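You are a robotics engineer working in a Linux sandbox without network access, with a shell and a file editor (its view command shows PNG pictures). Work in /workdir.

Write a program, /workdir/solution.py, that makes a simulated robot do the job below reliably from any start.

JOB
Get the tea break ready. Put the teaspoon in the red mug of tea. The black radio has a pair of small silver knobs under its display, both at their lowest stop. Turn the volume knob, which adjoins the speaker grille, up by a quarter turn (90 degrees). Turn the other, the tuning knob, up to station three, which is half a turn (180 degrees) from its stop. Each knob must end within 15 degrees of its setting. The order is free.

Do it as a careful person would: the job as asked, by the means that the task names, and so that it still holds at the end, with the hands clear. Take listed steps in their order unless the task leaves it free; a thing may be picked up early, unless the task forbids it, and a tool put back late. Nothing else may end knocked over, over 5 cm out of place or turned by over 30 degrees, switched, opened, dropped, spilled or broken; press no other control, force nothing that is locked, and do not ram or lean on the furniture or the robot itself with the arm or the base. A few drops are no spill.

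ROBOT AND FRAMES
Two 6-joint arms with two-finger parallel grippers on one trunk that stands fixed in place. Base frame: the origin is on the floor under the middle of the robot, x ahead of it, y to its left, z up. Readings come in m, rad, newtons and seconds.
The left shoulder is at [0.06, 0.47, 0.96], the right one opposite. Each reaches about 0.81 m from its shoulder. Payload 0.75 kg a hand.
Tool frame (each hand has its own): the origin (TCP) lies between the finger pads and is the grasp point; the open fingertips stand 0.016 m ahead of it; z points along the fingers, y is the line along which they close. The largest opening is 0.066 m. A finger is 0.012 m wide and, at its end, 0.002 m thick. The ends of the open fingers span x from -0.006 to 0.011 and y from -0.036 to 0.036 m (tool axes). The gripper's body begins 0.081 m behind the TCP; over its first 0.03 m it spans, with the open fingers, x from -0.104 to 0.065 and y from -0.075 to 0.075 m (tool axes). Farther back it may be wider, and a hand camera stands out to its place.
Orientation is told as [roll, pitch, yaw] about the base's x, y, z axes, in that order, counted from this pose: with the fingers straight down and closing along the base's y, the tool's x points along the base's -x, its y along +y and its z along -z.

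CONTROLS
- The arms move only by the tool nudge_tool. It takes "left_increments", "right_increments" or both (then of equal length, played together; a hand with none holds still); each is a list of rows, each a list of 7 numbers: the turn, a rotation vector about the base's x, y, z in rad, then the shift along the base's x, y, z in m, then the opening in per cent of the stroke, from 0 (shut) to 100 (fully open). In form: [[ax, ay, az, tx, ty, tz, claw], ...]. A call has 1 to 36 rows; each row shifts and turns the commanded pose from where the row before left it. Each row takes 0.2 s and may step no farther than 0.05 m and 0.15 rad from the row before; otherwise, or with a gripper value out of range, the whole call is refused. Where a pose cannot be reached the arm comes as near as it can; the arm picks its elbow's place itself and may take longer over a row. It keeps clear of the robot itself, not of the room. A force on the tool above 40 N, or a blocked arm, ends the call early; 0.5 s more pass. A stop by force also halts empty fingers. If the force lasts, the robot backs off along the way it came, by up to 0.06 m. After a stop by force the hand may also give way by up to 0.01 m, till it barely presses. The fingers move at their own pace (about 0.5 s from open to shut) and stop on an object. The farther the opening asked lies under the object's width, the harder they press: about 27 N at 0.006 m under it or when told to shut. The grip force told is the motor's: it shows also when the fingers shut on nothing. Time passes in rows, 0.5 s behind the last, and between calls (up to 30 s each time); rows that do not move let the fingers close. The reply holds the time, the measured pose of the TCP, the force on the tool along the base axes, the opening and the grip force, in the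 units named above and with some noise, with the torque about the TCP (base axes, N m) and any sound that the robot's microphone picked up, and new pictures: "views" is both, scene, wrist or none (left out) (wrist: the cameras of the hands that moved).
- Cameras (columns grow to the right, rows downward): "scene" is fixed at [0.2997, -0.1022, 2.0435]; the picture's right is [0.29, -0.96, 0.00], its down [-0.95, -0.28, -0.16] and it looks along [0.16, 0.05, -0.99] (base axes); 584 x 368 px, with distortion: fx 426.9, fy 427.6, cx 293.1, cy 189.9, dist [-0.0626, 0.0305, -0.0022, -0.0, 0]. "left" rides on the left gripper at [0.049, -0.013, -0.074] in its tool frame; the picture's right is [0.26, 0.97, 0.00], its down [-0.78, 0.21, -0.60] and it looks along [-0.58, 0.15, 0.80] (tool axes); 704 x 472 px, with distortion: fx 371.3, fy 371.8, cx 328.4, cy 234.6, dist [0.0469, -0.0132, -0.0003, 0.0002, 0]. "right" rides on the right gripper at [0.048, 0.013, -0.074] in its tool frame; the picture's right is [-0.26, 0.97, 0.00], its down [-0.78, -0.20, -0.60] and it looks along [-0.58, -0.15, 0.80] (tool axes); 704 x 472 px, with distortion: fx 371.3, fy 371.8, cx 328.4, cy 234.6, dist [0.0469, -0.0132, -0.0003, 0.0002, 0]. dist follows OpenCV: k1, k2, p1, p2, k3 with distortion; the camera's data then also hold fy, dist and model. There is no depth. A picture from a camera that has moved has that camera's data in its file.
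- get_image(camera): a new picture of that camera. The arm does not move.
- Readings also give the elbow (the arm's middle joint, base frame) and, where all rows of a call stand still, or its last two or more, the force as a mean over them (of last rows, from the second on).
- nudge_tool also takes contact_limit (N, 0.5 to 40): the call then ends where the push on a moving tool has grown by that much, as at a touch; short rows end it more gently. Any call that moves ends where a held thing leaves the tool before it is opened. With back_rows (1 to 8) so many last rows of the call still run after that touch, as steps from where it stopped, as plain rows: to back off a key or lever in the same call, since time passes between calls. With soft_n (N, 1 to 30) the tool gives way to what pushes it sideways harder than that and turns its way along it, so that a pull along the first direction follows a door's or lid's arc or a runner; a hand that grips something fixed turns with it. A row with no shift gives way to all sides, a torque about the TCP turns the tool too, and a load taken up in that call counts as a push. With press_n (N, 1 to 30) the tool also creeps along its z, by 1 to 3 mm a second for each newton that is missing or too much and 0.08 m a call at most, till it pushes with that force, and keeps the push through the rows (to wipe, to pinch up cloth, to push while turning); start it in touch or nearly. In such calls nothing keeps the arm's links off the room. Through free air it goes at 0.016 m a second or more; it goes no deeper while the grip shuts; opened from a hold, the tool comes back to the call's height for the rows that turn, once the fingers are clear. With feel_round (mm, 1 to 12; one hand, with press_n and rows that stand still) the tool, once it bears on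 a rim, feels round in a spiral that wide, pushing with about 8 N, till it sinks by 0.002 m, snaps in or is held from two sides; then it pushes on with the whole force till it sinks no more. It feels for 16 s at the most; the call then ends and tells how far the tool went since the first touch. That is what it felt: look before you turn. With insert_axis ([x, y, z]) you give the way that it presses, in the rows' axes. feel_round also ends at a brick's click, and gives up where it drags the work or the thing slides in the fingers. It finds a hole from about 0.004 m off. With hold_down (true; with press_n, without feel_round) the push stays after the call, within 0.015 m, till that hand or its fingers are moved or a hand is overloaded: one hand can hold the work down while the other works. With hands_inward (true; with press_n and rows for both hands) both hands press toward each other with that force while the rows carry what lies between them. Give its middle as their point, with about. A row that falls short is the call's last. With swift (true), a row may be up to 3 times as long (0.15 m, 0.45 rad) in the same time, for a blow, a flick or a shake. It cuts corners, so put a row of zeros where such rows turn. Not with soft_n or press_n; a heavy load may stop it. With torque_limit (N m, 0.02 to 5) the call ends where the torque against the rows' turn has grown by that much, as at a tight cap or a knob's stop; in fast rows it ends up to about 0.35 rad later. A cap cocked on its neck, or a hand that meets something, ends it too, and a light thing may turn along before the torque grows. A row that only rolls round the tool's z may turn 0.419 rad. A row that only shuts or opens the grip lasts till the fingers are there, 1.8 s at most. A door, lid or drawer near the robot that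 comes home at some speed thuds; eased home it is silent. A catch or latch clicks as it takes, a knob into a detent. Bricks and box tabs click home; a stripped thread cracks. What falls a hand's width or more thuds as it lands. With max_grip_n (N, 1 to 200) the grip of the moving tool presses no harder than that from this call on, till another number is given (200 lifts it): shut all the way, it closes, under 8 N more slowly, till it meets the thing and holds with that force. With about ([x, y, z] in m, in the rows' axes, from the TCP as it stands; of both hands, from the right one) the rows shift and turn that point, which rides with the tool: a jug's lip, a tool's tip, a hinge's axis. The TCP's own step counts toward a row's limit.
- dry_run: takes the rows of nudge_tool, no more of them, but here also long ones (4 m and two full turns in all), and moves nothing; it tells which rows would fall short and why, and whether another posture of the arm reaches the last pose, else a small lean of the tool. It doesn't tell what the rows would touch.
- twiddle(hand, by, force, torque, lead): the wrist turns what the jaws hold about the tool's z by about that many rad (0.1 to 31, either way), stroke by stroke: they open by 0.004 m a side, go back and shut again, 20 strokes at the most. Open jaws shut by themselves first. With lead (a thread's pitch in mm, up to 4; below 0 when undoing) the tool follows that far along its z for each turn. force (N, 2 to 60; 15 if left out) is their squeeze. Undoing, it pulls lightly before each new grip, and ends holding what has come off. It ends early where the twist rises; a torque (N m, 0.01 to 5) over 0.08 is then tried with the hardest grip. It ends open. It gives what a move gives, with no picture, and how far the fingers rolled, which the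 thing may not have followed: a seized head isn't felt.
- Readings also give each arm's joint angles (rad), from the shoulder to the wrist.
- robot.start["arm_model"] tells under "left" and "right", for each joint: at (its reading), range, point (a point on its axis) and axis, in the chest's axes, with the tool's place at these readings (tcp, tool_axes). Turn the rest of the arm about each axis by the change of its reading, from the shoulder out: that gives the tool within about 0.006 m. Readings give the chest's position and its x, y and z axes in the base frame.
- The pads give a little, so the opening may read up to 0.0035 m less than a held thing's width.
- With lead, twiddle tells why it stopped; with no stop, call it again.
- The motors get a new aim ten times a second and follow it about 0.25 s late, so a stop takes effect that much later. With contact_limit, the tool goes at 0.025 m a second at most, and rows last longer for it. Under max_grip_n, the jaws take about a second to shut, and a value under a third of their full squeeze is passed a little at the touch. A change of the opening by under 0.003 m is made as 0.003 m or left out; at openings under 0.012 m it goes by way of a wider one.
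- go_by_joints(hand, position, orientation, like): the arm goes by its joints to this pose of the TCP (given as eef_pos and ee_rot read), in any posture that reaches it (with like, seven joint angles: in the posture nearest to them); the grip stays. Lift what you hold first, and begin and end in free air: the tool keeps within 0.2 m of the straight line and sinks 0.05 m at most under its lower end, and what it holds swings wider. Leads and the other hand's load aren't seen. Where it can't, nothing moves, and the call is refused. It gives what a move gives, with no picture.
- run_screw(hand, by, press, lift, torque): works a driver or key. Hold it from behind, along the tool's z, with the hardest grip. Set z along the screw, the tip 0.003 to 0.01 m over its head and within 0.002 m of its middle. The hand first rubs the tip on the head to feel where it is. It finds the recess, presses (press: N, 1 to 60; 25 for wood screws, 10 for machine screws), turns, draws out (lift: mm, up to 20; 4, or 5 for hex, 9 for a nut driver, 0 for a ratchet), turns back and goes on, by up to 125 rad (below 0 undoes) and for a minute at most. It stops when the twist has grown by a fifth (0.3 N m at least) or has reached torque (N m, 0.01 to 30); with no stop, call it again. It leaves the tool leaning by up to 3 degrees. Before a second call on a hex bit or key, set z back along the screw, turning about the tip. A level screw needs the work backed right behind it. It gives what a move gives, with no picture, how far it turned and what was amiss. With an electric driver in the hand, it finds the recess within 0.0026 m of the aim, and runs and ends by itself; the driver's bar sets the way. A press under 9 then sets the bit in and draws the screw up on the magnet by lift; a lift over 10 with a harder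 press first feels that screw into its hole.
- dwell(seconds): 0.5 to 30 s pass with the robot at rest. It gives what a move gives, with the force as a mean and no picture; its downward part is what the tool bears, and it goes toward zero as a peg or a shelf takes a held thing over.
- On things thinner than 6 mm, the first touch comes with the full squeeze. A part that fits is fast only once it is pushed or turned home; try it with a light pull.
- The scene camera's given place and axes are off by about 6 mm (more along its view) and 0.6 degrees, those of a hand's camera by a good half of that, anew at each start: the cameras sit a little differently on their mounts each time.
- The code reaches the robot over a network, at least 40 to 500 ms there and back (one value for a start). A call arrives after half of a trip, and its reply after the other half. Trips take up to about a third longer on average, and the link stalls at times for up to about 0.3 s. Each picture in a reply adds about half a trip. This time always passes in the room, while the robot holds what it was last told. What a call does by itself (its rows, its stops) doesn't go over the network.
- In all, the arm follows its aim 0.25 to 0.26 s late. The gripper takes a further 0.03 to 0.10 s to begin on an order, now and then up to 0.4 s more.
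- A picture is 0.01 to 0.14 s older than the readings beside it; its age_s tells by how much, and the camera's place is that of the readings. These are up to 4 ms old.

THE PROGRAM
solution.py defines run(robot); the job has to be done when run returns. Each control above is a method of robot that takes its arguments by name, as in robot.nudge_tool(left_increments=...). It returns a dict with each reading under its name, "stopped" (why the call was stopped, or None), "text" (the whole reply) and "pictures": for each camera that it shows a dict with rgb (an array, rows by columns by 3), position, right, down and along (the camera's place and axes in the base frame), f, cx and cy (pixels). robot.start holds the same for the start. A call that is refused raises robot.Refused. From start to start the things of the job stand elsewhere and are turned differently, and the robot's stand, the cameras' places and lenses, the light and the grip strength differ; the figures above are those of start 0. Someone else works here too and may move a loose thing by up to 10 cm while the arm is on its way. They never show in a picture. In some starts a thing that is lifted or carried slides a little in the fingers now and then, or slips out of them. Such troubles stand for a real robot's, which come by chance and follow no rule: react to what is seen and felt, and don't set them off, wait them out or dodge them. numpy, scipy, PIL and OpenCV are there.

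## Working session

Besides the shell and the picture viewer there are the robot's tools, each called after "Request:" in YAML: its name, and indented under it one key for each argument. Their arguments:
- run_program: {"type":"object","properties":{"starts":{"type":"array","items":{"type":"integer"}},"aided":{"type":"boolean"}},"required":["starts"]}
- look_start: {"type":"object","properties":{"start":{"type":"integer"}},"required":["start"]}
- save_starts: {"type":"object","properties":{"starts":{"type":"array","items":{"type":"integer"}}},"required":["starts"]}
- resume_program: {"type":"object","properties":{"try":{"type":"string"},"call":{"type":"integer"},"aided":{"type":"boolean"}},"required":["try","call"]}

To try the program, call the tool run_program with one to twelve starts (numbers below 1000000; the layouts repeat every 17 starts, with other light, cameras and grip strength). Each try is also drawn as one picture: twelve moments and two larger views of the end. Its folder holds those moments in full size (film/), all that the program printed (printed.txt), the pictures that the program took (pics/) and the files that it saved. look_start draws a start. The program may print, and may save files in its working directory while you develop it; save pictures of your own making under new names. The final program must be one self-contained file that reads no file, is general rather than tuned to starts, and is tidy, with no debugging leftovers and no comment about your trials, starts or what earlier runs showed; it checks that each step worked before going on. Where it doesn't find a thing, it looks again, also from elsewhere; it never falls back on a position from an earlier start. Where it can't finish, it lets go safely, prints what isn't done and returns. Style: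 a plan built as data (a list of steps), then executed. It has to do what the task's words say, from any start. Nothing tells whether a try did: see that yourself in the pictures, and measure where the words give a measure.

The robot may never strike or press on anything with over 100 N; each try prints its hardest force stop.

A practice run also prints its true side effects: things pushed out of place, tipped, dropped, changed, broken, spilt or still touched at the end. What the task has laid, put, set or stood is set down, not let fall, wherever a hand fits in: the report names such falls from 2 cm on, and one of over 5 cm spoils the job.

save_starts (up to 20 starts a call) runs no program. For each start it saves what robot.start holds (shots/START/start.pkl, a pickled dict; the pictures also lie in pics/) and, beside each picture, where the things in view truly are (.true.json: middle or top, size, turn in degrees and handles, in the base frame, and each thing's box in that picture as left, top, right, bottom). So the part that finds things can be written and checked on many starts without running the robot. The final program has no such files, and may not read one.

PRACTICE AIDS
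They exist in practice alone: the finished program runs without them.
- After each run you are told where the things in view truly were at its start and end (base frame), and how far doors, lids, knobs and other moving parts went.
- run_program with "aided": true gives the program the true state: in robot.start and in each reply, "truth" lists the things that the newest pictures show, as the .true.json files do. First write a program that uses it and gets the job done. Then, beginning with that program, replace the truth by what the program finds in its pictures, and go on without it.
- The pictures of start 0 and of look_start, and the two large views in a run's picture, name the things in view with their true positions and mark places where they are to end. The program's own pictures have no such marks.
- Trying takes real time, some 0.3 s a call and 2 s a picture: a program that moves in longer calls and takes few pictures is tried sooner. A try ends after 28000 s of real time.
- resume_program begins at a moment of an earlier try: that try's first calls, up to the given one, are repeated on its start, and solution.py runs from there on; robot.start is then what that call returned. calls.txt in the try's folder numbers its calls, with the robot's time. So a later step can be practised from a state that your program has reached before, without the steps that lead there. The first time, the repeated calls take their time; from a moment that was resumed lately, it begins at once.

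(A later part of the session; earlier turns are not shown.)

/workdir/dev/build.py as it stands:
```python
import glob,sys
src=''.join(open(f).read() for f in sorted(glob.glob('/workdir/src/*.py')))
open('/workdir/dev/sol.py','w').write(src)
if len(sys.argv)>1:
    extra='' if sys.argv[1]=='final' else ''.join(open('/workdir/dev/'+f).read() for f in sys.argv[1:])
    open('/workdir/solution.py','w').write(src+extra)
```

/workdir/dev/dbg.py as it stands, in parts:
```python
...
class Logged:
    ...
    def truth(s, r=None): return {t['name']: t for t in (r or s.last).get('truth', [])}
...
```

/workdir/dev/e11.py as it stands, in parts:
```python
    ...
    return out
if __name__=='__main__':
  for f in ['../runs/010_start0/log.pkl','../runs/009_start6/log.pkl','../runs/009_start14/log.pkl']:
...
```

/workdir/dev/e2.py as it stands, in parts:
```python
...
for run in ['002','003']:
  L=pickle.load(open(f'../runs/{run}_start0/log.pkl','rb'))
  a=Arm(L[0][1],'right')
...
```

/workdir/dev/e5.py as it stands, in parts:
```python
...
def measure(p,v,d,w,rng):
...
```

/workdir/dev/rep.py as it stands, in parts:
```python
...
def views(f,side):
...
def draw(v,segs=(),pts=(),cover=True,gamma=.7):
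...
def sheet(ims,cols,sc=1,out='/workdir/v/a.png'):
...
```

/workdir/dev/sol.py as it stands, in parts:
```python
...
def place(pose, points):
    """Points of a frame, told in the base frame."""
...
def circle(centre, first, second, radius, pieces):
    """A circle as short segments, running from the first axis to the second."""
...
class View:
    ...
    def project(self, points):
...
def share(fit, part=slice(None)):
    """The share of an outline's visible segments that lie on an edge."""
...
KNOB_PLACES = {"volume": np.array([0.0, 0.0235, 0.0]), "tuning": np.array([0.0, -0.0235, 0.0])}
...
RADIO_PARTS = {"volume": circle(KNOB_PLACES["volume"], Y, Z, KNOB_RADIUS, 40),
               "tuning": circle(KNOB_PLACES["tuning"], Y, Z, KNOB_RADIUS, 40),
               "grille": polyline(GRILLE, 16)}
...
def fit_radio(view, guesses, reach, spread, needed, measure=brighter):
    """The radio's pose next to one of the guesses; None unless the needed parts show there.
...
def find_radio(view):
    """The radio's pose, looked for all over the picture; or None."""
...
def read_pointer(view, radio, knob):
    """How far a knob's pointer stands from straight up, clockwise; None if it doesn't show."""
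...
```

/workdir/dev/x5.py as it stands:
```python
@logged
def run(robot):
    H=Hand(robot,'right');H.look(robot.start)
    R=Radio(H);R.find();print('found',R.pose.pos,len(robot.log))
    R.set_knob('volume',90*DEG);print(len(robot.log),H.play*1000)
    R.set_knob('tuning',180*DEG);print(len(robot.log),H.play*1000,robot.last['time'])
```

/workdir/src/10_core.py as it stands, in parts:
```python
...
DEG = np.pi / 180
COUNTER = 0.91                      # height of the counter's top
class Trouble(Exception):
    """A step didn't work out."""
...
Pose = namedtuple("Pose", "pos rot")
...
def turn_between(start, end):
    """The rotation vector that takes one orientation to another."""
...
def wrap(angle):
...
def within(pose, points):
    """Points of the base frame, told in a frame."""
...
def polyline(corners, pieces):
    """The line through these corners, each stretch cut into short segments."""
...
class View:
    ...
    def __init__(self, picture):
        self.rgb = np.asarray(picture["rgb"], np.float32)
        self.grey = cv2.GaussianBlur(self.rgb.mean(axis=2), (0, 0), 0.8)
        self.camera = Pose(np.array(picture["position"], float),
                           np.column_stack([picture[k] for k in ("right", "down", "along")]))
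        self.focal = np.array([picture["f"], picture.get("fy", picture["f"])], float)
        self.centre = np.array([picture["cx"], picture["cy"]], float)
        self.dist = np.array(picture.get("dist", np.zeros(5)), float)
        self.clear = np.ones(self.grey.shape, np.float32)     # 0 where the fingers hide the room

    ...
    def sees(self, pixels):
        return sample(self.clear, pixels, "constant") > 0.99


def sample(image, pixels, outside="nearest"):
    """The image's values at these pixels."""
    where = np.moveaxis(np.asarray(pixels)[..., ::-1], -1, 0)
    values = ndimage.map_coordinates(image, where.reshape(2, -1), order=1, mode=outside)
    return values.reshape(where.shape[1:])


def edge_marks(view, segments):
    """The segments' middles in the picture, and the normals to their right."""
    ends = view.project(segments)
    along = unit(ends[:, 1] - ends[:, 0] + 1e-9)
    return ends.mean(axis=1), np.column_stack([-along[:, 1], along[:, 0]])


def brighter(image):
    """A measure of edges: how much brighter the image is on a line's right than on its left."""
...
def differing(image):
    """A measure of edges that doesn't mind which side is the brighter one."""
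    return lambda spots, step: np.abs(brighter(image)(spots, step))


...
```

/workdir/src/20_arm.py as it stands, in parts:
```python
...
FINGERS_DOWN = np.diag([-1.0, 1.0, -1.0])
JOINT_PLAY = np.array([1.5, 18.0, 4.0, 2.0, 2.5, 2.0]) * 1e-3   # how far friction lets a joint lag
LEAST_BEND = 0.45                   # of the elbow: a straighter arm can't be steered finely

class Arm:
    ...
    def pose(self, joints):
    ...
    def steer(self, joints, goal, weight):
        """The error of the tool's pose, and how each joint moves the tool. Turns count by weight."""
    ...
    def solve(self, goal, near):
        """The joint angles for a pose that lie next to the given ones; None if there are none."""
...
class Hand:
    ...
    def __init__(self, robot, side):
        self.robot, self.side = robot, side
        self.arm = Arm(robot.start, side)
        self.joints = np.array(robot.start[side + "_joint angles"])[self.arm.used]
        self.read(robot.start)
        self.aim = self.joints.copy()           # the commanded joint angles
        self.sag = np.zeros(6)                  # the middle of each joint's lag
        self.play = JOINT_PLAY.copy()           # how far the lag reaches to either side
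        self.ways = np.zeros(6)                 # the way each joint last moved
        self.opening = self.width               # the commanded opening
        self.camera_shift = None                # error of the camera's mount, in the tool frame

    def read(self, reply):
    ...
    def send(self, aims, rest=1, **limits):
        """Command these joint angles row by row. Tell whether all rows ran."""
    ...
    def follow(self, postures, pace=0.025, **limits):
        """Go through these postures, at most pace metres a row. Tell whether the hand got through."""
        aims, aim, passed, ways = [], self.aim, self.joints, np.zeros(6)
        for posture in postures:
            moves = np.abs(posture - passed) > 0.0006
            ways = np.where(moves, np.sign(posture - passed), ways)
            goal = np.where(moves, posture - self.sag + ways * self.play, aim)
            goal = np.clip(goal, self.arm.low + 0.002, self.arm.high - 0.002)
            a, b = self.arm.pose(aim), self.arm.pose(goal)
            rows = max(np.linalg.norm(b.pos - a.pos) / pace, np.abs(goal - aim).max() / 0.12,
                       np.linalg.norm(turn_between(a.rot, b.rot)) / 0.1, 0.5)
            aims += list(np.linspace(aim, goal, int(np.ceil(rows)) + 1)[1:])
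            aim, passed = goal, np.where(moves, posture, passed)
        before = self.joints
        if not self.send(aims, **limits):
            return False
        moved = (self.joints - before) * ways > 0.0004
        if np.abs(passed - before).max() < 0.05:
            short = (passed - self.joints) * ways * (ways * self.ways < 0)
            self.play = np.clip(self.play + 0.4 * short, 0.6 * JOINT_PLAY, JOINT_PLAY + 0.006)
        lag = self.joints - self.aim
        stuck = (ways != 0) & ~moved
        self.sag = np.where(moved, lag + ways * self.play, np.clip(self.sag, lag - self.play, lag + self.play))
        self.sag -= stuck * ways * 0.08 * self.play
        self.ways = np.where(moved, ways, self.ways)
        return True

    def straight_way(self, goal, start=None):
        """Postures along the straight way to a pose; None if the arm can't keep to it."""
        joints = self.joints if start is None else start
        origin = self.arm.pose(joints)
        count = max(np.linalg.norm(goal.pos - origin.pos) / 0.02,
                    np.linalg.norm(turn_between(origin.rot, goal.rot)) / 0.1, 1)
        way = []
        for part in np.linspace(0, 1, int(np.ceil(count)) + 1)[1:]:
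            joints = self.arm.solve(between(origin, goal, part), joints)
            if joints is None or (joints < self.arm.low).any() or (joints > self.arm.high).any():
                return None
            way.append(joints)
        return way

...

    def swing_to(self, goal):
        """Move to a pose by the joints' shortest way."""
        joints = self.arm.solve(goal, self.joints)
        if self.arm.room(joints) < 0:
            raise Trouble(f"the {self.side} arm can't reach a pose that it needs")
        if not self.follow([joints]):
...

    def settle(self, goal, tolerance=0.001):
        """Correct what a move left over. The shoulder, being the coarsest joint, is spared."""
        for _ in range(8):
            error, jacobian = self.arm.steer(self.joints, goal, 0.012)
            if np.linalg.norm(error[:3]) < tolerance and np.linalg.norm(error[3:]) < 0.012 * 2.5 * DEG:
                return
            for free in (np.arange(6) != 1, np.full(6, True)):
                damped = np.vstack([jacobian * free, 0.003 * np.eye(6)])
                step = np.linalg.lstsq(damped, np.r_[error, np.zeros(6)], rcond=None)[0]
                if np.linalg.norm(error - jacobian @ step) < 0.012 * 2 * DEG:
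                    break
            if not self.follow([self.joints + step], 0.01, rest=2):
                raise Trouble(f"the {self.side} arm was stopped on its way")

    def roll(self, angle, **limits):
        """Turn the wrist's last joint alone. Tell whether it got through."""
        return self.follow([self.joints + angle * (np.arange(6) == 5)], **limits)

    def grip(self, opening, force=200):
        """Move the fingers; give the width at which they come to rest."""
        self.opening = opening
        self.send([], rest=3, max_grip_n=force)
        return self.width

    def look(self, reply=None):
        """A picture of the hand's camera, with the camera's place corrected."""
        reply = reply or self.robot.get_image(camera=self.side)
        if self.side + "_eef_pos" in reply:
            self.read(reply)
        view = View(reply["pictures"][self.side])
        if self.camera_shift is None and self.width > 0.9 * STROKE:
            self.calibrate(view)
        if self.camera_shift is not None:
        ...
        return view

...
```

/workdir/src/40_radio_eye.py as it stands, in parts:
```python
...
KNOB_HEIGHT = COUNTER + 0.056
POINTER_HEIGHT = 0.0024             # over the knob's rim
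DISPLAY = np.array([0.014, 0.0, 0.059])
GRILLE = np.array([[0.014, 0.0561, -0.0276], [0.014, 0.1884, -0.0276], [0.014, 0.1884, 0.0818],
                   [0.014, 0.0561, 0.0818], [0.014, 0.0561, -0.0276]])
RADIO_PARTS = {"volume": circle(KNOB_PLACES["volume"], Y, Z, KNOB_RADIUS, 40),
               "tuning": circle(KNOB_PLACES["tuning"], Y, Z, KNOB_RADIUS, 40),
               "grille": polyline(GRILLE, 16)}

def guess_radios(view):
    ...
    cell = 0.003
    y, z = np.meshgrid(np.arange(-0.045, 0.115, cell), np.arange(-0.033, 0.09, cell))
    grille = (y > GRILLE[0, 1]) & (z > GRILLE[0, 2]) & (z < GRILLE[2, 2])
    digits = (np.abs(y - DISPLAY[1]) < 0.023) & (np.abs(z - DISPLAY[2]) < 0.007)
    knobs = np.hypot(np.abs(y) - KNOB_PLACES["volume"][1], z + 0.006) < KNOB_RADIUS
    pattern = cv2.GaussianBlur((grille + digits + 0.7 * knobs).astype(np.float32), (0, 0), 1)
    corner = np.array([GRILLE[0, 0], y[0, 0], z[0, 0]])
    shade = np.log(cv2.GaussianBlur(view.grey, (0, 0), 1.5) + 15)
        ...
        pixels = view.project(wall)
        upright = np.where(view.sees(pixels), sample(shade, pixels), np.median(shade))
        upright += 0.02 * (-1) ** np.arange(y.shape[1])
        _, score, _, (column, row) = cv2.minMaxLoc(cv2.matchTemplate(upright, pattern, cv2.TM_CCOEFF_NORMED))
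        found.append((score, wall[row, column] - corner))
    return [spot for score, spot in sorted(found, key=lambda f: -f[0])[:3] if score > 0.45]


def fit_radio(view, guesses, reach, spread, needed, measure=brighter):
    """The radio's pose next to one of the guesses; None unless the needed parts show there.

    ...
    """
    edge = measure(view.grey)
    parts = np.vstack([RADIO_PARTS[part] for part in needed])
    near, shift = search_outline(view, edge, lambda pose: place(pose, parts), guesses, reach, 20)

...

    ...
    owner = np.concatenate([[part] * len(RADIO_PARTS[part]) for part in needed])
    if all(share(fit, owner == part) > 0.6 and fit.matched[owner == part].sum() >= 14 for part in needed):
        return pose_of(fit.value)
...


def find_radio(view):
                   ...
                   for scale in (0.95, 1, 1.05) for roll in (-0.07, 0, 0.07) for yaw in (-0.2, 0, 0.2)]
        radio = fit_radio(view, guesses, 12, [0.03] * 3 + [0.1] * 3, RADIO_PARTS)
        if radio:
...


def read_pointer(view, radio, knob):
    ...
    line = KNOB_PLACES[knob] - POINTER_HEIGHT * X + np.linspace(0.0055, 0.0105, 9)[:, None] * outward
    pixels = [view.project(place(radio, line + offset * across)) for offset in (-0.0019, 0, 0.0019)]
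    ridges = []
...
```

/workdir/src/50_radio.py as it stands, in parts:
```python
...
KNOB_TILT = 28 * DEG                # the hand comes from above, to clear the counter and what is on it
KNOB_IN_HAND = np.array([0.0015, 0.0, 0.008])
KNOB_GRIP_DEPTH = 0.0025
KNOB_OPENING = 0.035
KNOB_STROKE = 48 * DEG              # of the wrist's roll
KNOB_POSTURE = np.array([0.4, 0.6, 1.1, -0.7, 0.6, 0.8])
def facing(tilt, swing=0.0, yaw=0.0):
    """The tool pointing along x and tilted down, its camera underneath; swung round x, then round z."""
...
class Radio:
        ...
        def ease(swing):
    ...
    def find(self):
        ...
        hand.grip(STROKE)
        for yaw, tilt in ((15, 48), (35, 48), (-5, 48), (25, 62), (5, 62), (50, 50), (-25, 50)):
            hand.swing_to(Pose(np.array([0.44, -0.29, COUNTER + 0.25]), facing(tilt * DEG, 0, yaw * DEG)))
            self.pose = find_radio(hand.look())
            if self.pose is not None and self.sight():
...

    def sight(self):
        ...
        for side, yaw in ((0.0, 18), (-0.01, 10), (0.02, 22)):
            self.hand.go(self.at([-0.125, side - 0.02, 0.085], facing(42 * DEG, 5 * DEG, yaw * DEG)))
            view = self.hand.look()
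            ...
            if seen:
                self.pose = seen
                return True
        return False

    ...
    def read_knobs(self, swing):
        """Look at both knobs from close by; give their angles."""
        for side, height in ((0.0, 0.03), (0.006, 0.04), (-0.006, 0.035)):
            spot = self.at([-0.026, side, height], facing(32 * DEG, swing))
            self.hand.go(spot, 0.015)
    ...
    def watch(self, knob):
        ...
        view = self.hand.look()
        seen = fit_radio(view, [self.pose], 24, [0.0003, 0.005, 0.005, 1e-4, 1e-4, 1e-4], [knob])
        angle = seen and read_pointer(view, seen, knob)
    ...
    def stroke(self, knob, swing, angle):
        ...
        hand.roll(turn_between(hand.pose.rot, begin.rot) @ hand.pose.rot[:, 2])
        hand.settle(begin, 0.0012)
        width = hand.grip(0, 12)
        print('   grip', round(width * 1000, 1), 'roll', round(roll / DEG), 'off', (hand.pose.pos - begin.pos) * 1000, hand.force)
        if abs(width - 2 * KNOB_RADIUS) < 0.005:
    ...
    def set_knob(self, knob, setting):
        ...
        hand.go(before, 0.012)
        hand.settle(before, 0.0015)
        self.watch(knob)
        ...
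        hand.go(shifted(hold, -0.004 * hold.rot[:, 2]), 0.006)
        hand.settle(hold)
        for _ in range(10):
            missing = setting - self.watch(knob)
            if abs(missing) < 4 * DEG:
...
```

```bash
cd /workdir/src; python3 - <<'E'
s=open('20_arm.py').read()
s=s.replace("[1.5, 18.0, 4.0, 2.0, 2.5, 2.0]","[1.5, 19.0, 4.0, 1.5, 2.0, 2.0]")
s=s.replace('''        self.play = JOINT_PLAY.copy()           # how far the lag reaches to either side
        self.ways = np.zeros(6)                 # the way each joint last moved
''','')
s=s.replace("ways * self.play, aim)","ways * JOINT_PLAY, aim)")
a=s.index("        moved = (self.joints - before) * ways > 0.0004");b=s.index("    def straight_way(")
s=s[:a]+'''        lag = self.joints - self.aim
        sag = np.where(ways != 0, lag + ways * JOINT_PLAY, np.clip(self.sag, lag - JOINT_PLAY, lag + JOINT_PLAY))
        stuck = (ways != 0) & ((self.joints - before) * ways < 0.0004)
        self.sag += LAG_TRUST * (sag - self.sag) - 0.1 * stuck * ways * JOINT_PLAY
        return True

'''+s[b:]
s=s.replace("LEAST_BEND = 0.45 ","LAG_TRUST = np.array([0.6, 1.0, 0.7, 0.5, 0.5, 0.5])            # how much one move tells of the lag\nLEAST_BEND = 0.45 ")
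a=s.index("    def swing_to(");b=s.index("    def settle(")
s=s[:a]+'''    def swing_to(self, joints):
        """Go to a posture through free air. This also tells the arm its command anew."""
        goal = self.arm.pose(joints)
        like = np.zeros(7)
        like[self.arm.used] = joints
        angles = Rotation.from_matrix(goal.rot @ FINGERS_DOWN).as_euler("xyz")
        try:
            reply = self.robot.go_by_joints(hand=self.side, position=goal.pos.tolist(),
                                            orientation=angles.tolist(), like=like.tolist())
        except self.robot.Refused as refusal:
            raise Trouble(f"the {self.side} arm has no way to go: {refusal}") from None
        ways = np.sign(joints - self.joints) * (np.abs(joints - self.joints) > 0.06)
        self.read(reply)
        self.aim = self.joints.copy() if reply["stopped"] else np.array(joints)
        self.sag = self.joints - self.aim + ways * JOINT_PLAY
        if reply["stopped"]:
            raise Trouble(f"the {self.side} arm was stopped on its way")

'''+s[b:]
a=s.index("    def settle(");b=s.index("    def look(")
s=s[:a]+'''    def settle(self, goal, tolerance=0.001):
        """Correct what a move left over, to a tolerance along each of the tool's axes.

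        The shoulder is the coarsest joint: it is spared where a slight tilt does as well.
        """
        weight = 0.012
        for _ in range(8):
            error, jacobian = self.arm.steer(self.joints, goal, weight)
            if (np.abs(error[:3] @ goal.rot) < tolerance).all() and np.linalg.norm(error[3:]) < weight * 3 * DEG:
                return
            for free in (np.arange(6) != 1, np.full(6, True)):
                damped = np.vstack([jacobian * free, 0.003 * np.eye(6)])
                step = np.linalg.lstsq(damped, np.r_[error, np.zeros(6)], rcond=None)[0]
                if np.linalg.norm(error - jacobian @ step) < weight * 2.5 * DEG:
                    break
            if not self.follow([self.joints + step], 0.01, rest=2):
                raise Trouble(f"the {self.side} arm was stopped on its way")

    def roll(self, angle):
        """Turn the wrist's last joint, with the others at ease."""
        eased = self.joints - self.sag
        rows = int(abs(angle) / 0.1) + 2
        if not self.send(np.linspace(eased, eased + angle * (np.arange(6) == 5), rows)):
            raise Trouble(f"the {self.side} wrist was stopped")

    def grip(self, opening, force=200):
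        """Move the fingers, with the arm at ease; give the width at which they come to rest."""
        self.opening = opening
        self.send([self.joints - self.sag], rest=4, max_grip_n=force)
        return self.width

'''+s[b:]
open('20_arm.py','w').write(s)

s=open('10_core.py').read()
s=s.replace('''def edge_marks(''','''def likeness(image, valid, pattern):
    """The correlation of a pattern with each place of an image, over the valid pixels alone."""
    valid, pattern = valid.astype(np.float32), pattern.astype(np.float32)
    image, ones = (image - image.mean()).astype(np.float32) * valid, np.ones_like(pattern)

    def total(values, weights):
        return cv2.matchTemplate(values, weights, cv2.TM_CCORR)

    count = np.maximum(total(valid, ones), 1)
    seen, meant = total(image, ones), total(valid, pattern)
    both = total(image, pattern) - seen * meant / count
    seen_spread = total(image ** 2, ones) - seen ** 2 / count + 0.002 * pattern.size
    meant_spread = total(valid, pattern ** 2) - meant ** 2 / count + 0.002 * pattern.size
    return both / np.sqrt(np.abs(seen_spread * meant_spread)) * np.sqrt(count / pattern.size)


def edge_marks(''')
open('10_core.py','w').write(s)

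s=open('40_radio_eye.py').read()
a=s.index("        upright = np.where");b=s.index("        found.append((score")
s=s[:a]+'''        _, score, _, (column, row) = cv2.minMaxLoc(likeness(sample(shade, pixels), view.sees(pixels), pattern))
'''+s[b:]
open('40_radio_eye.py','w').write(s)

s=open('50_radio.py').read()
s=s.replace("np.array([0.0015, 0.0, 0.008])","np.array([0.0025, 0.0, 0.0095])").replace("KNOB_GRIP_DEPTH = 0.0025","KNOB_GRIP_DEPTH = 0.001").replace("48 * DEG ","42 * DEG ").replace("KNOB_OPENING = 0.035","KNOB_OPENING = 0.037\nKNOB_TOLERANCE = np.array([0.002, 0.0015, 0.0012])")
s=s.replace('''        for yaw, tilt in ((15, 48), (35, 48), (-5, 48), (25, 62), (5, 62), (50, 50), (-25, 50)):
            hand.swing_to(Pose(np.array([0.44, -0.29, COUNTER + 0.25]), facing(tilt * DEG, 0, yaw * DEG)))
''','''        for yaw, tilt in ((22, 52), (5, 52), (38, 52), (22, 65), (-12, 45), (55, 50), (-30, 50)):
            spot = Pose(np.array([0.44, -0.29, COUNTER + 0.26]), facing(tilt * DEG, 0, yaw * DEG))
            hand.swing_to(hand.arm.solve(spot, KNOB_POSTURE))
''')
s=s.replace("[0.0003, 0.005, 0.005, 1e-4, 1e-4, 1e-4], [knob])","[0.0001, 0.005, 0.005, 1e-4, 1e-4, 1e-4], [knob], differing)")
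s=s.replace("        self.pose = seen\n        return angle","        T = self.hand.robot.truth().get('site radio %s knob' % knob)\n        if T: print('      true', T['centre'], T['now'])\n        self.pose = seen\n        return angle")
s=s.replace("hand.settle(begin, 0.0012)","hand.settle(begin, KNOB_TOLERANCE)").replace("hand.settle(before, 0.0015)","hand.settle(before, 2 * KNOB_TOLERANCE)").replace("        hand.settle(hold)\n","")
s=s.replace("(hand.pose.pos - begin.pos) * 1000, hand.force)","within(begin, hand.pose.pos) * 1000, len(hand.robot.log))")
s=s.replace("for _ in range(10):\n            missing","for _ in range(12):\n            missing")
s=s.replace("((0.0, 0.03), (0.006, 0.04), (-0.006, 0.035))","((0.003, 0.022), (0.008, 0.032), (-0.004, 0.027))").replace("[-0.026, side, height]","[-0.028, side, height]")
open('50_radio.py','w').write(s)
E
cd ../dev; python3 build.py dbg.py x5.py; python3 t_radio.py | wc -l
```

```text
59
```

Request:
run_program:
  starts: [0]
  aided: true

```text
start 0: the program ran to its end; ended at 17 s after 13 calls; force stops 0; side effects: none; picture: runs/014_start0/film.png
truly, at the start (base frame, m): teaspoon middle [0.545, 0.14, 0.917], turned 120.0 degrees; red mug middle [0.368, 0.077, 0.958], turned 111.0 degrees; site radio volume knob middle [0.771, -0.202, 0.966], turned to 0.0 degrees (shut 0.0, open 270.0); site radio tuning knob middle [0.771, -0.249, 0.966], turned to 0.0 degrees (shut 0.0, open 270.0); blue mug middle [0.438, 0.586, 0.958], turned -130.0 degrees; lid middle [0.51, -0.15, 0.998], turned -90.0 degrees; yellow mug middle [0.456, 0.303, 0.958], turned -70.0 degrees; biscuit tin middle [0.51, -0.15, 0.952], turned -90.0 degrees; milk mug middle [0.59, 0.581, 0.965], turned -90.0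 degrees; bread slice middle [0.41, -0.39, 0.917]; kettle switch middle [0.633, 0.513, 0.948], turned to 0.0 degrees (shut 0.0, open 14.0); kettle lid middle [0.731, 0.565, 1.125], turned to -0.0 degrees (shut 0.0, open 82.0)
truly, at the end (base frame, m): teaspoon middle [0.545, 0.14, 0.917], turned 120.0 degrees; red mug middle [0.368, 0.077, 0.958], turned 111.0 degrees; site radio volume knob middle [0.771, -0.202, 0.966], turned to 0.0 degrees (shut 0.0, open 270.0); site radio tuning knob middle [0.771, -0.249, 0.966], turned to 0.0 degrees (shut 0.0, open 270.0); site radio middle [0.822, -0.15, 1.006], turned -90.0 degrees; site radio cord middle [0.873, -0.348, 0.95]; site radio plug middle [0.918, -0.37, 1.06], turned -90.0 degrees; lid middle [0.51, -0.15, 0.998], turned -90.0 degrees; biscuit tin middle [0.51, -0.15, 0.952], turned -90.0 degrees; fan heater cord middle [0.89, 0.045, 0.949]; toaster middle [0.722, -0.5, 1.005], turned -90.0 degrees; blue mug middle [0.438, 0.586, 0.958], turned -130.0 degrees; toaster lever middle [0.691, -0.5, 1.036], slid to -0.0 (shut 0.0, open 0.076); yellow mug middle [0.456, 0.303, 0.958], turned -70.0 degrees; fan heater heat dial middle [0.79, 0.105, 1.144], turned to 0.0 degrees (shut 0.0, open 120.0); toaster browning dial middle [0.582, -0.53, 0.948], turned to 100.0 degrees (shut 0.0, open 250.0)
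truly, parts that move: site radio volume knob turns from 0 (shut) to 270 (open) degrees: 0 at the start, 0 to 0 on the way, 0 at the end; site radio tuning knob turns from 0 (shut) to 270 (open) degrees: 0 at the start, 0 to 0 on the way, 0 at the end; kettle switch turns from 0 (shut) to 14 (open) degrees: 0 at the start, 0 to 0 on the way, 0 at the end; kettle lid turns from 0 (shut) to 82 (open) degrees: -0 at the start, -0 to -0 on the way, -0 at the end; toaster browning dial turns from 0 (shut) to 250 (open) degrees: 100 at the start, 100 to 100 on the way, 100 at the end; toaster lever slides from 0 (shut) to 76 (open) mm: -0 at the start, -0 to -0 on the way, -0 at the end; toaster cancel button slides from 0 (shut) to 2 (open) mm: -0 at the start, -0 to -0 on the way, -0 at the end; fan heater heat dial turns from 0 (shut) to 120 (open) degrees: 0 at the start, 0 to 0 on the way, 0 at the end
found [ 0.763 -0.217  0.975] 6
volume 20.0 {'volume': np.float64(0.08726646259971638), 'tuning': np.float64(0.3141592653589793)}
   watch volume moved [-0.028  2.37   0.664] angle 2 in hand [ 1.287  5.143 25.604]
      true [0.771, -0.202, 0.966] -0.0
Traceback (most recent call last):
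  File "solution.py", line 709, in run
    try: fn(r)
         ~~^^^
  File "solution.py", line 728, in run
    R.set_knob('volume',90*DEG);print(len(robot.log),H.play*1000)
    ~~~~~~~~~~^^^^^^^^^^^^^^^^^
  File "solution.py", line 679, in set_knob
    missing = setting - self.watch(knob)
                        ~~~~~~~~~~^^^^^^
  File "solution.py", line 643, in watch
    raise Trouble(f"the {knob} knob was lost from sight")
<run_path>.Trouble: the volume knob was lost from sight
```

```bash
cd /workdir/dev; cat > e14.py <<'E'
from rep import *
from sol import *
V={v.i:v for v in views('../runs/014_start0/log.pkl','right')}
print(V.keys())
ks=sorted(V)
r=find_radio(V[ks[2]]);ims=[]
r=fit_radio(V[ks[3]],[r],50,[0.02]*3+[0.05,0.002,0.002],KNOB_PLACES)
ims.append(draw(V[ks[3]],[place(r,np.vstack(list(RADIO_PARTS.values())))]))
orig=sol.fit_outline
def spy(*a,**k):
    f=orig(*a,**k);print(share(f),f.seen.sum(),f.value*1000);spy.o=a[2](f.value);return f
sol.fit_outline=spy
for k in ks[4:]:
    s=fit_radio(V[k],[r],24,[0.0001,.005,.005,1e-4,1e-4,1e-4],['volume'],differing)
    print(s and read_pointer(V[k],s,'volume'));r=s or r
    ims.append(draw(V[k],[spy.o]))
sheet(ims,2,1)
E
python3 e14.py
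```

```text
dict_keys([0, 3, 5, 9, 11, 13])
0.8823529411764706 34 [-0.   3.   0.3 -0.   0.   0. ]
0.017453292519943098
0.7297297297297297 37 [-0.  -1.5  1.1 -0.   0.   0. ]
0.05235987755982974
```

View /workdir/v/a.png

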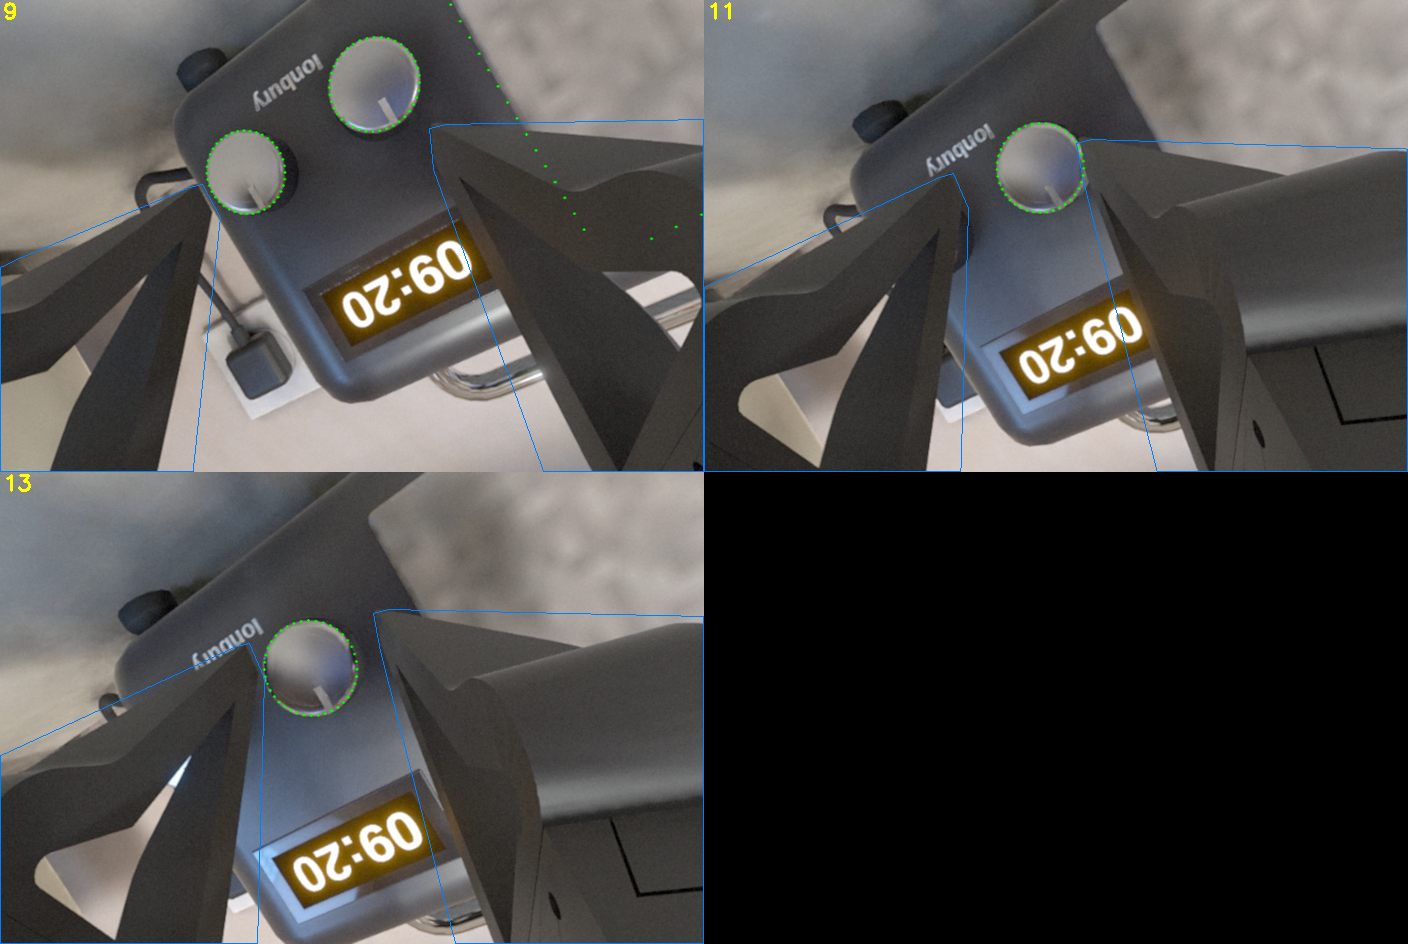

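```bash
cd /workdir/dev; cat > e15.py <<'E'
from rep import *
from sol import *
def face(v,r,k,n=330):
    g=np.linspace(-.017,.017,n);y,z=np.meshgrid(-g,-g)
    p=v.project(place(r,KNOB_PLACES[k]+np.stack([0*y-.0024,y,z],-1)))
    im=np.stack([sample(v.rgb[...,c],p) for c in(2,1,0)],-1);im=(im-im.min())/(np.percentile(im,99.8)-im.min())
    im=(np.clip(im,0,1)*255).astype(np.uint8).copy()
    for u in np.arange(0,360,10)*DEG:cv2.circle(im,(int(n/2+n/2*13/17*np.sin(u)),int(n/2-n/2*13/17*np.cos(u))),1,(0,255,0))
    cv2.drawMarker(im,(n//2,n//2),(0,0,255),0,6)
    a=read_pointer(v,r,k);cv2.putText(im,f'{v.i} {a and round(a/DEG)}',(3,18),0,.7,(0,255,255),2)
    return im
if __name__=='__main__':
  ims=[]
  for run,mid,two,near in(('014',5,9,(11,13)),('010',17,21,(25,31,40,49))):
    V={v.i:v for v in views(f'../runs/{run}_start0/log.pkl','right')}
    r=find_radio(V[mid])
    ims+=[face(V[mid],r,'tuning')]
    r=fit_radio(V[two],[r],50,[0.02]*3+[0.05,0.002,0.002],KNOB_PLACES)
    ims+=[face(V[two],r,k) for k in KNOB_PLACES]
    for k in near:
        s=fit_radio(V[k],[r],24,[0.0001,.005,.005,1e-4,1e-4,1e-4],['volume'],differing)
        if not s:print('lost',k)
        r=s or r;ims.append(face(V[k],r,'volume'))
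  sheet(ims,4)
E
python3 e15.py
```

```text
lost 40
lost 49
```

View /workdir/v/a.png

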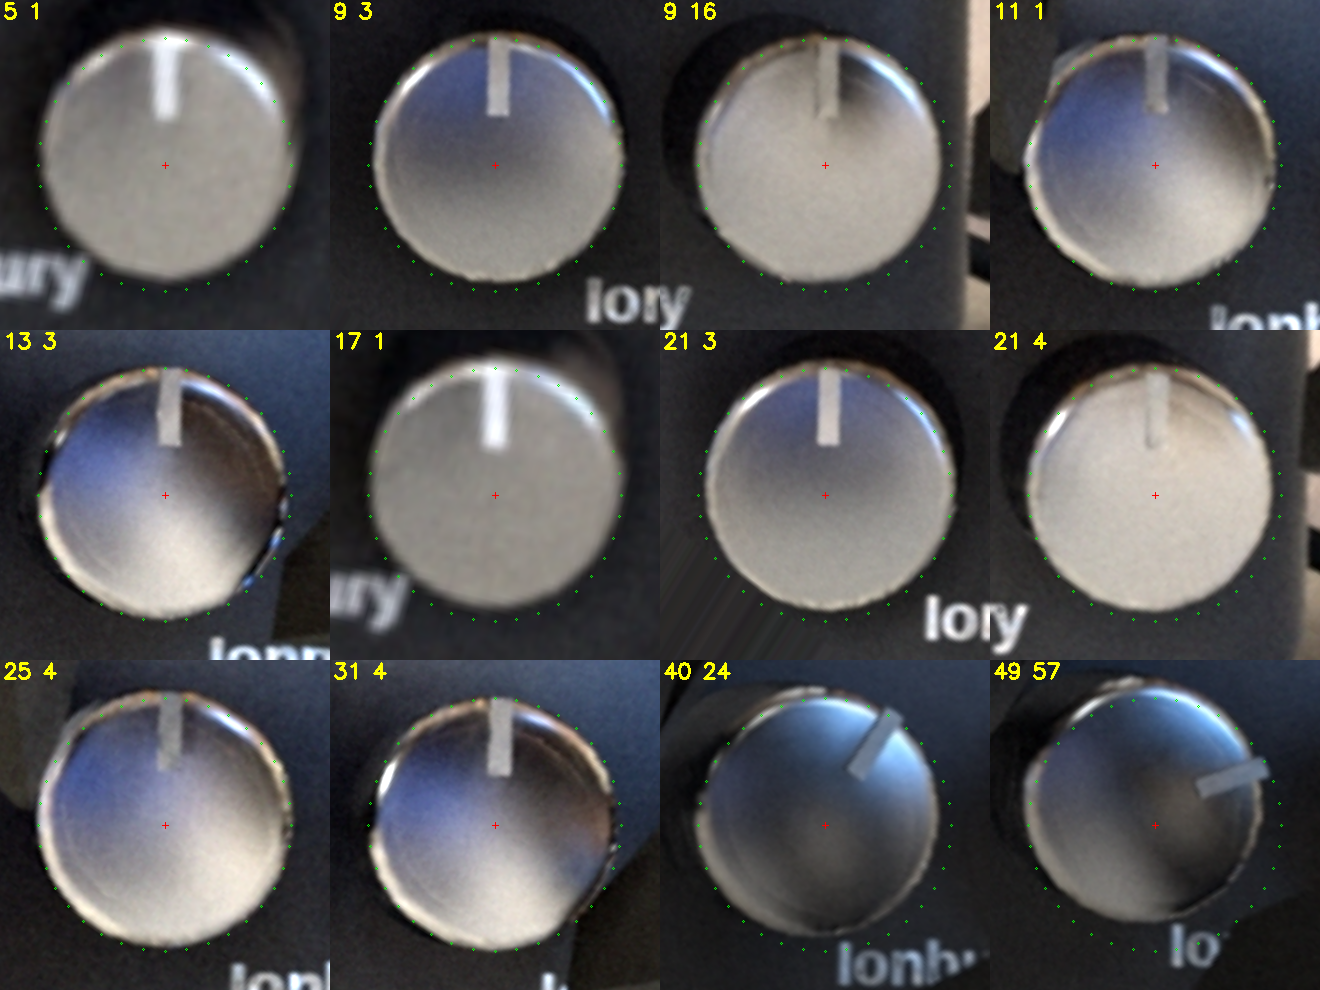

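```bash
cd /workdir/src; python3 - <<'E'
s=open('10_core.py').read()
a=s.index("def sample(");b=s.index("def likeness(")
s=s[:a]+'''def sample(image, pixels, outside=cv2.BORDER_REPLICATE):
    """The image's values at these pixels."""
    spots = np.clip(pixels, -9, 9999).astype(np.float32).reshape(-1, 2)
    block = np.resize(spots, (len(spots) // 512 + 1, 512, 2))
    values = cv2.remap(image, block, None, cv2.INTER_LINEAR, borderMode=outside)
    return values.reshape(-1, *image.shape[2:])[:len(spots)].reshape(np.shape(pixels)[:-1] + image.shape[2:])


'''+s[b:]
s=s.replace('sample(self.clear, pixels, "constant")','sample(self.clear, pixels, cv2.BORDER_CONSTANT)')
s=s.replace('''        self.rgb = np.asarray(picture["rgb"], np.float32)
        self.grey = cv2.GaussianBlur(self.rgb.mean(axis=2), (0, 0), 0.8)
''','''        self.rgb = cv2.GaussianBlur(np.asarray(picture["rgb"], np.float32), (0, 0), 0.8)
        self.grey = self.rgb.mean(axis=2)
''')
s=s.replace('''    """A measure of edges that doesn't mind which side is the brighter one."""
    return lambda spots, step: np.abs(brighter(image)(spots, step))''','''    """A measure of edges: how much a colour image differs between a line's two sides."""
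    return lambda spots, step: np.sqrt((brighter(image)(spots, step) ** 2).mean(axis=-1))''')
open('10_core.py','w').write(s)

s=open('40_radio_eye.py').read()
s=s.replace('''DISPLAY = np.array([0.014, 0.0, 0.059])
GRILLE = np.array([[0.014, 0.0561, -0.0276], [0.014, 0.1884, -0.0276], [0.014, 0.1884, 0.0818],
                   [0.014, 0.0561, 0.0818], [0.014, 0.0561, -0.0276]])
''','''PANEL = 0.014
DISPLAY = (-0.0273, 0.0273, 0.0483, 0.0698)     # from and to in y, then in z
GRILLE = (0.0561, 0.1884, -0.0276, 0.0818)


def panel_outline(box, pieces):
    right, left, low, high = box
    return polyline([[PANEL, y, z] for y, z in ((right, low), (left, low), (left, high), (right, high), (right, low))],
                    pieces)


''')
s=s.replace('"grille": polyline(GRILLE, 16)}','"grille": panel_outline(GRILLE, 16), "display": panel_outline(DISPLAY, 10)}\nWHOLE_FRONT = ("volume", "tuning", "grille")')
s=s.replace("(y > GRILLE[0, 1]) & (z > GRILLE[0, 2]) & (z < GRILLE[2, 2])","(y > GRILLE[0]) & (z > GRILLE[2]) & (z < GRILLE[3])")
s=s.replace("(np.abs(y - DISPLAY[1]) < 0.023) & (np.abs(z - DISPLAY[2]) < 0.007)","(np.abs(y) < DISPLAY[1] - 0.004) & (z > DISPLAY[2] + 0.004) & (z < DISPLAY[3] - 0.004)")
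s=s.replace("[GRILLE[0, 0], y[0, 0]","[PANEL, y[0, 0]")
s=s.replace("[0.1] * 3, RADIO_PARTS)","[0.1] * 3, WHOLE_FRONT)")
s=s.replace("def fit_radio(view, guesses, reach, spread, needed, measure=brighter):","def fit_radio(view, guesses, reach, spread, needed):")
s=s.replace("    edge = measure(view.grey)\n",'''    close = "display" in needed         # close by, the knobs mirror the hand and may look dark
    edge = differing(view.rgb) if close else brighter(view.grey)
''')
s=s.replace("share(fit, owner == part) > 0.6 and fit.matched[owner == part].sum() >= 14 for part in needed","share(fit, owner == part) > (0.4 if close else 0.6) and fit.matched[owner == part].sum() >= 10\n           for part in needed")
a=s.index("    pixels = [view.project(place(radio, line")
s=s[:a]+'''    step = max(0.0003, np.linalg.norm(radio.pos - view.camera.pos) / view.focal[0])
    sides = []
    for side in (-across, across):
        inner, outer, beyond = (view.project(place(radio, line + (POINTER_WIDTH / 2 + steps * step) * side))
                                for steps in (-1, 1, 3))
        jump = sample(view.rgb, inner) - 2 * sample(view.rgb, outer) + sample(view.rgb, beyond)
        sides.append(np.linalg.norm(np.median(jump * view.sees(outer)[..., None], axis=1), axis=-1))
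    bar = ndimage.gaussian_filter1d(np.sqrt(sides[0] * sides[1]), 2, mode="wrap")
    best = bar.argmax()
    rival = np.roll(bar, -best)[40:-40].max()
    read_pointer.q = (bar[best], rival)
    return wrap(best * DEG - 135 * DEG) + 135 * DEG if bar[best] > max(2 * rival, 4) else None
'''
s=s.replace("POINTER_HEIGHT = 0.0024","POINTER_WIDTH = 0.0022\nPOINTER_HEIGHT = 0.0024")
open('40_radio_eye.py','w').write(s)
s=open('50_radio.py').read()
s=s.replace("[0.1] * 3, RADIO_PARTS)","[0.1] * 3, WHOLE_FRONT)")
open('50_radio.py','w').write(s)
E
cd ../dev; python3 build.py; python3 - <<'E'
s=open('e15.py').read()
s=s.replace("[0.0001,.005,.005,1e-4,1e-4,1e-4],['volume'],differing)","[0.003,.005,.005,.02,1e-3,1e-3],['volume','display'])\n        if s:print(k,within(r,s.pos)*1000,turn_between(r.rot,s.rot)/DEG)")
s=s.replace("{a and round(a/DEG)}'","{a and round(a/DEG)} {np.round(read_pointer.q)}'")
open('e15.py','w').write(s)
E
python3 e15.py;cp ../v/a.png ../v/b.png; python3 t_radio.py | cut -d']' -f3 | cut -c2- | tr '\n' ' '
```

```text
11 [-0.6  3.2  0.4] [-0.1  0.   0. ]
13 [ 0.3 -1.6  1. ] [0.3 0.  0. ]
25 [-1.9  4.9  0.4] [0.3 0.  0. ]
31 [-2.5 -2.6  2.4] [-2.2 -0.   0. ]
40 [ 6.3 -1.4 -0.8] [1.4 0.  0. ]
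49 [ 3.2 -0.3  0.7] [-0.4  0.   0. ]
[18, None [12, 10 [-7, 10 [11, -8 [2, 2 [-6, 1 [14, 15 [14, -11 [1, 0 [10, 0 [2, 0 [1, 1 [1, 1 [1, 1 [15, -12 [1, 0 [1, 1 [2, 0 [2, 1 [1, 1 [1, 1 [1, 1 [18, None [15, 12 [13, 13 [15, 14 [16, 15 [-10, 12 [2, 12 [9, 0 [16, -14 [-13, 16 [13, None [-13, None [17, None [None, None [None, None [None, 14 [15, -13 [14, None [None, None [14, -12 [14, None [14, 16 [16, None [-13, 15 [15, None [14, -13 [-14, None [16, None [None, None [14, 13 [-13, -14 [-14, 14 [14, -12 [None, None [-13, None 
```

View /workdir/v/b.png

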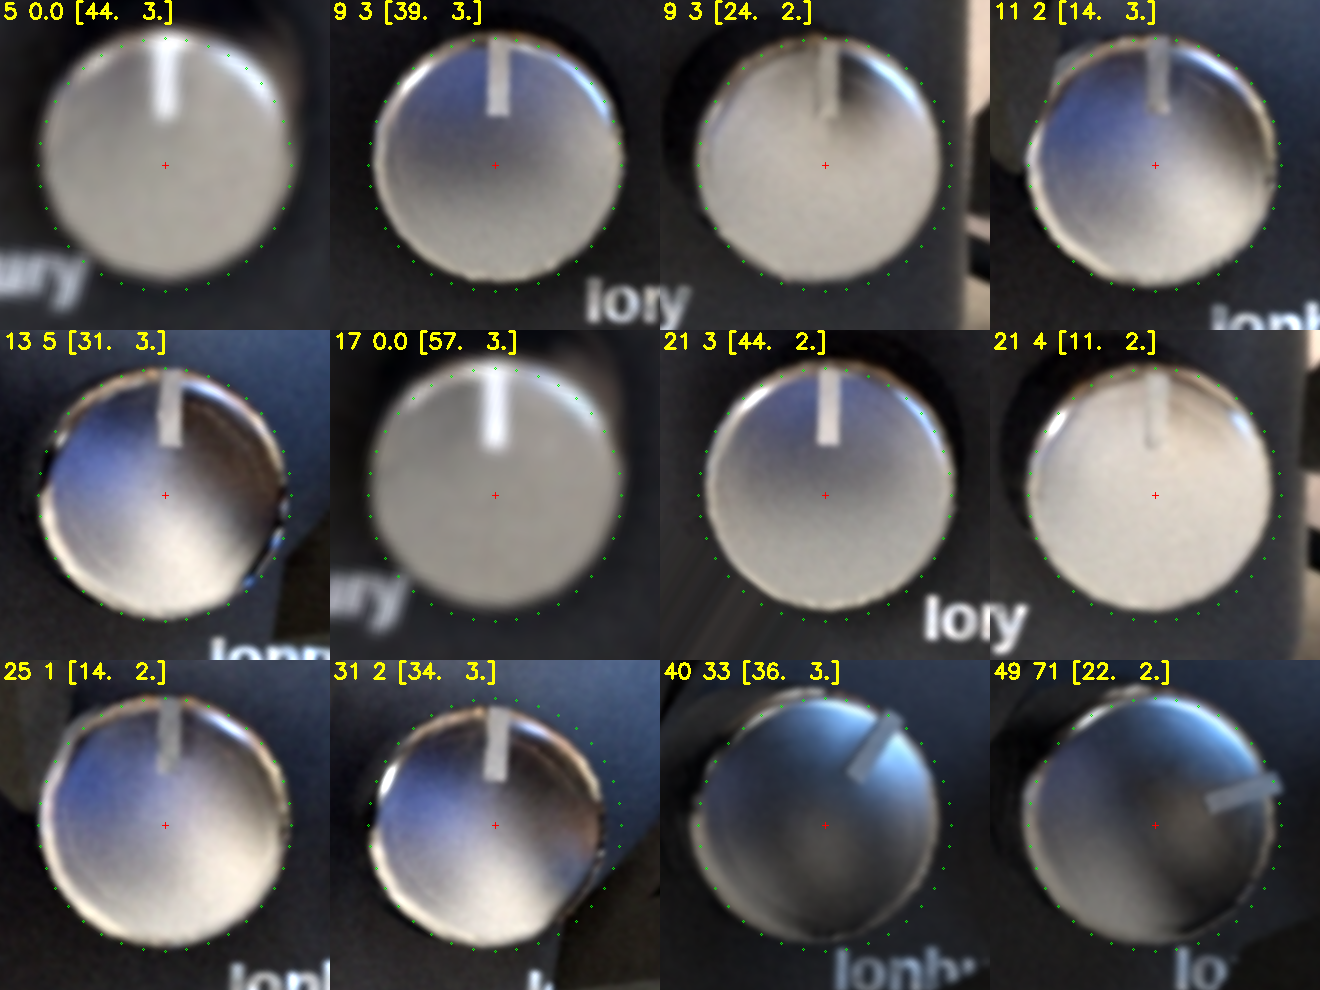

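```bash
cd /workdir/dev; cat > e16.py <<'E'
from rep import *
from sol import *
ims=[]
for run,mid,two,near in(('014',5,9,(11,13)),('010',17,21,(25,31,40,49))):
    V={v.i:v for v in views(f'../runs/{run}_start0/log.pkl','right')}
    r=find_radio(V[mid])
    r=fit_radio(V[two],[r],50,[0.02]*3+[0.05,0.002,0.002],KNOB_PLACES)
    for k in near:
        s=fit_radio(V[k],[r],24,[0.003,.005,.005,.02,1e-3,1e-3],['volume','display'])
        r=s or r;ims.append(draw(V[k],[place(r,RADIO_PARTS[p]) for p in('volume','display')])[90:,170:500])
sheet(ims,3,1.4)
E
python3 e16.py
```

```text
(no output)
```

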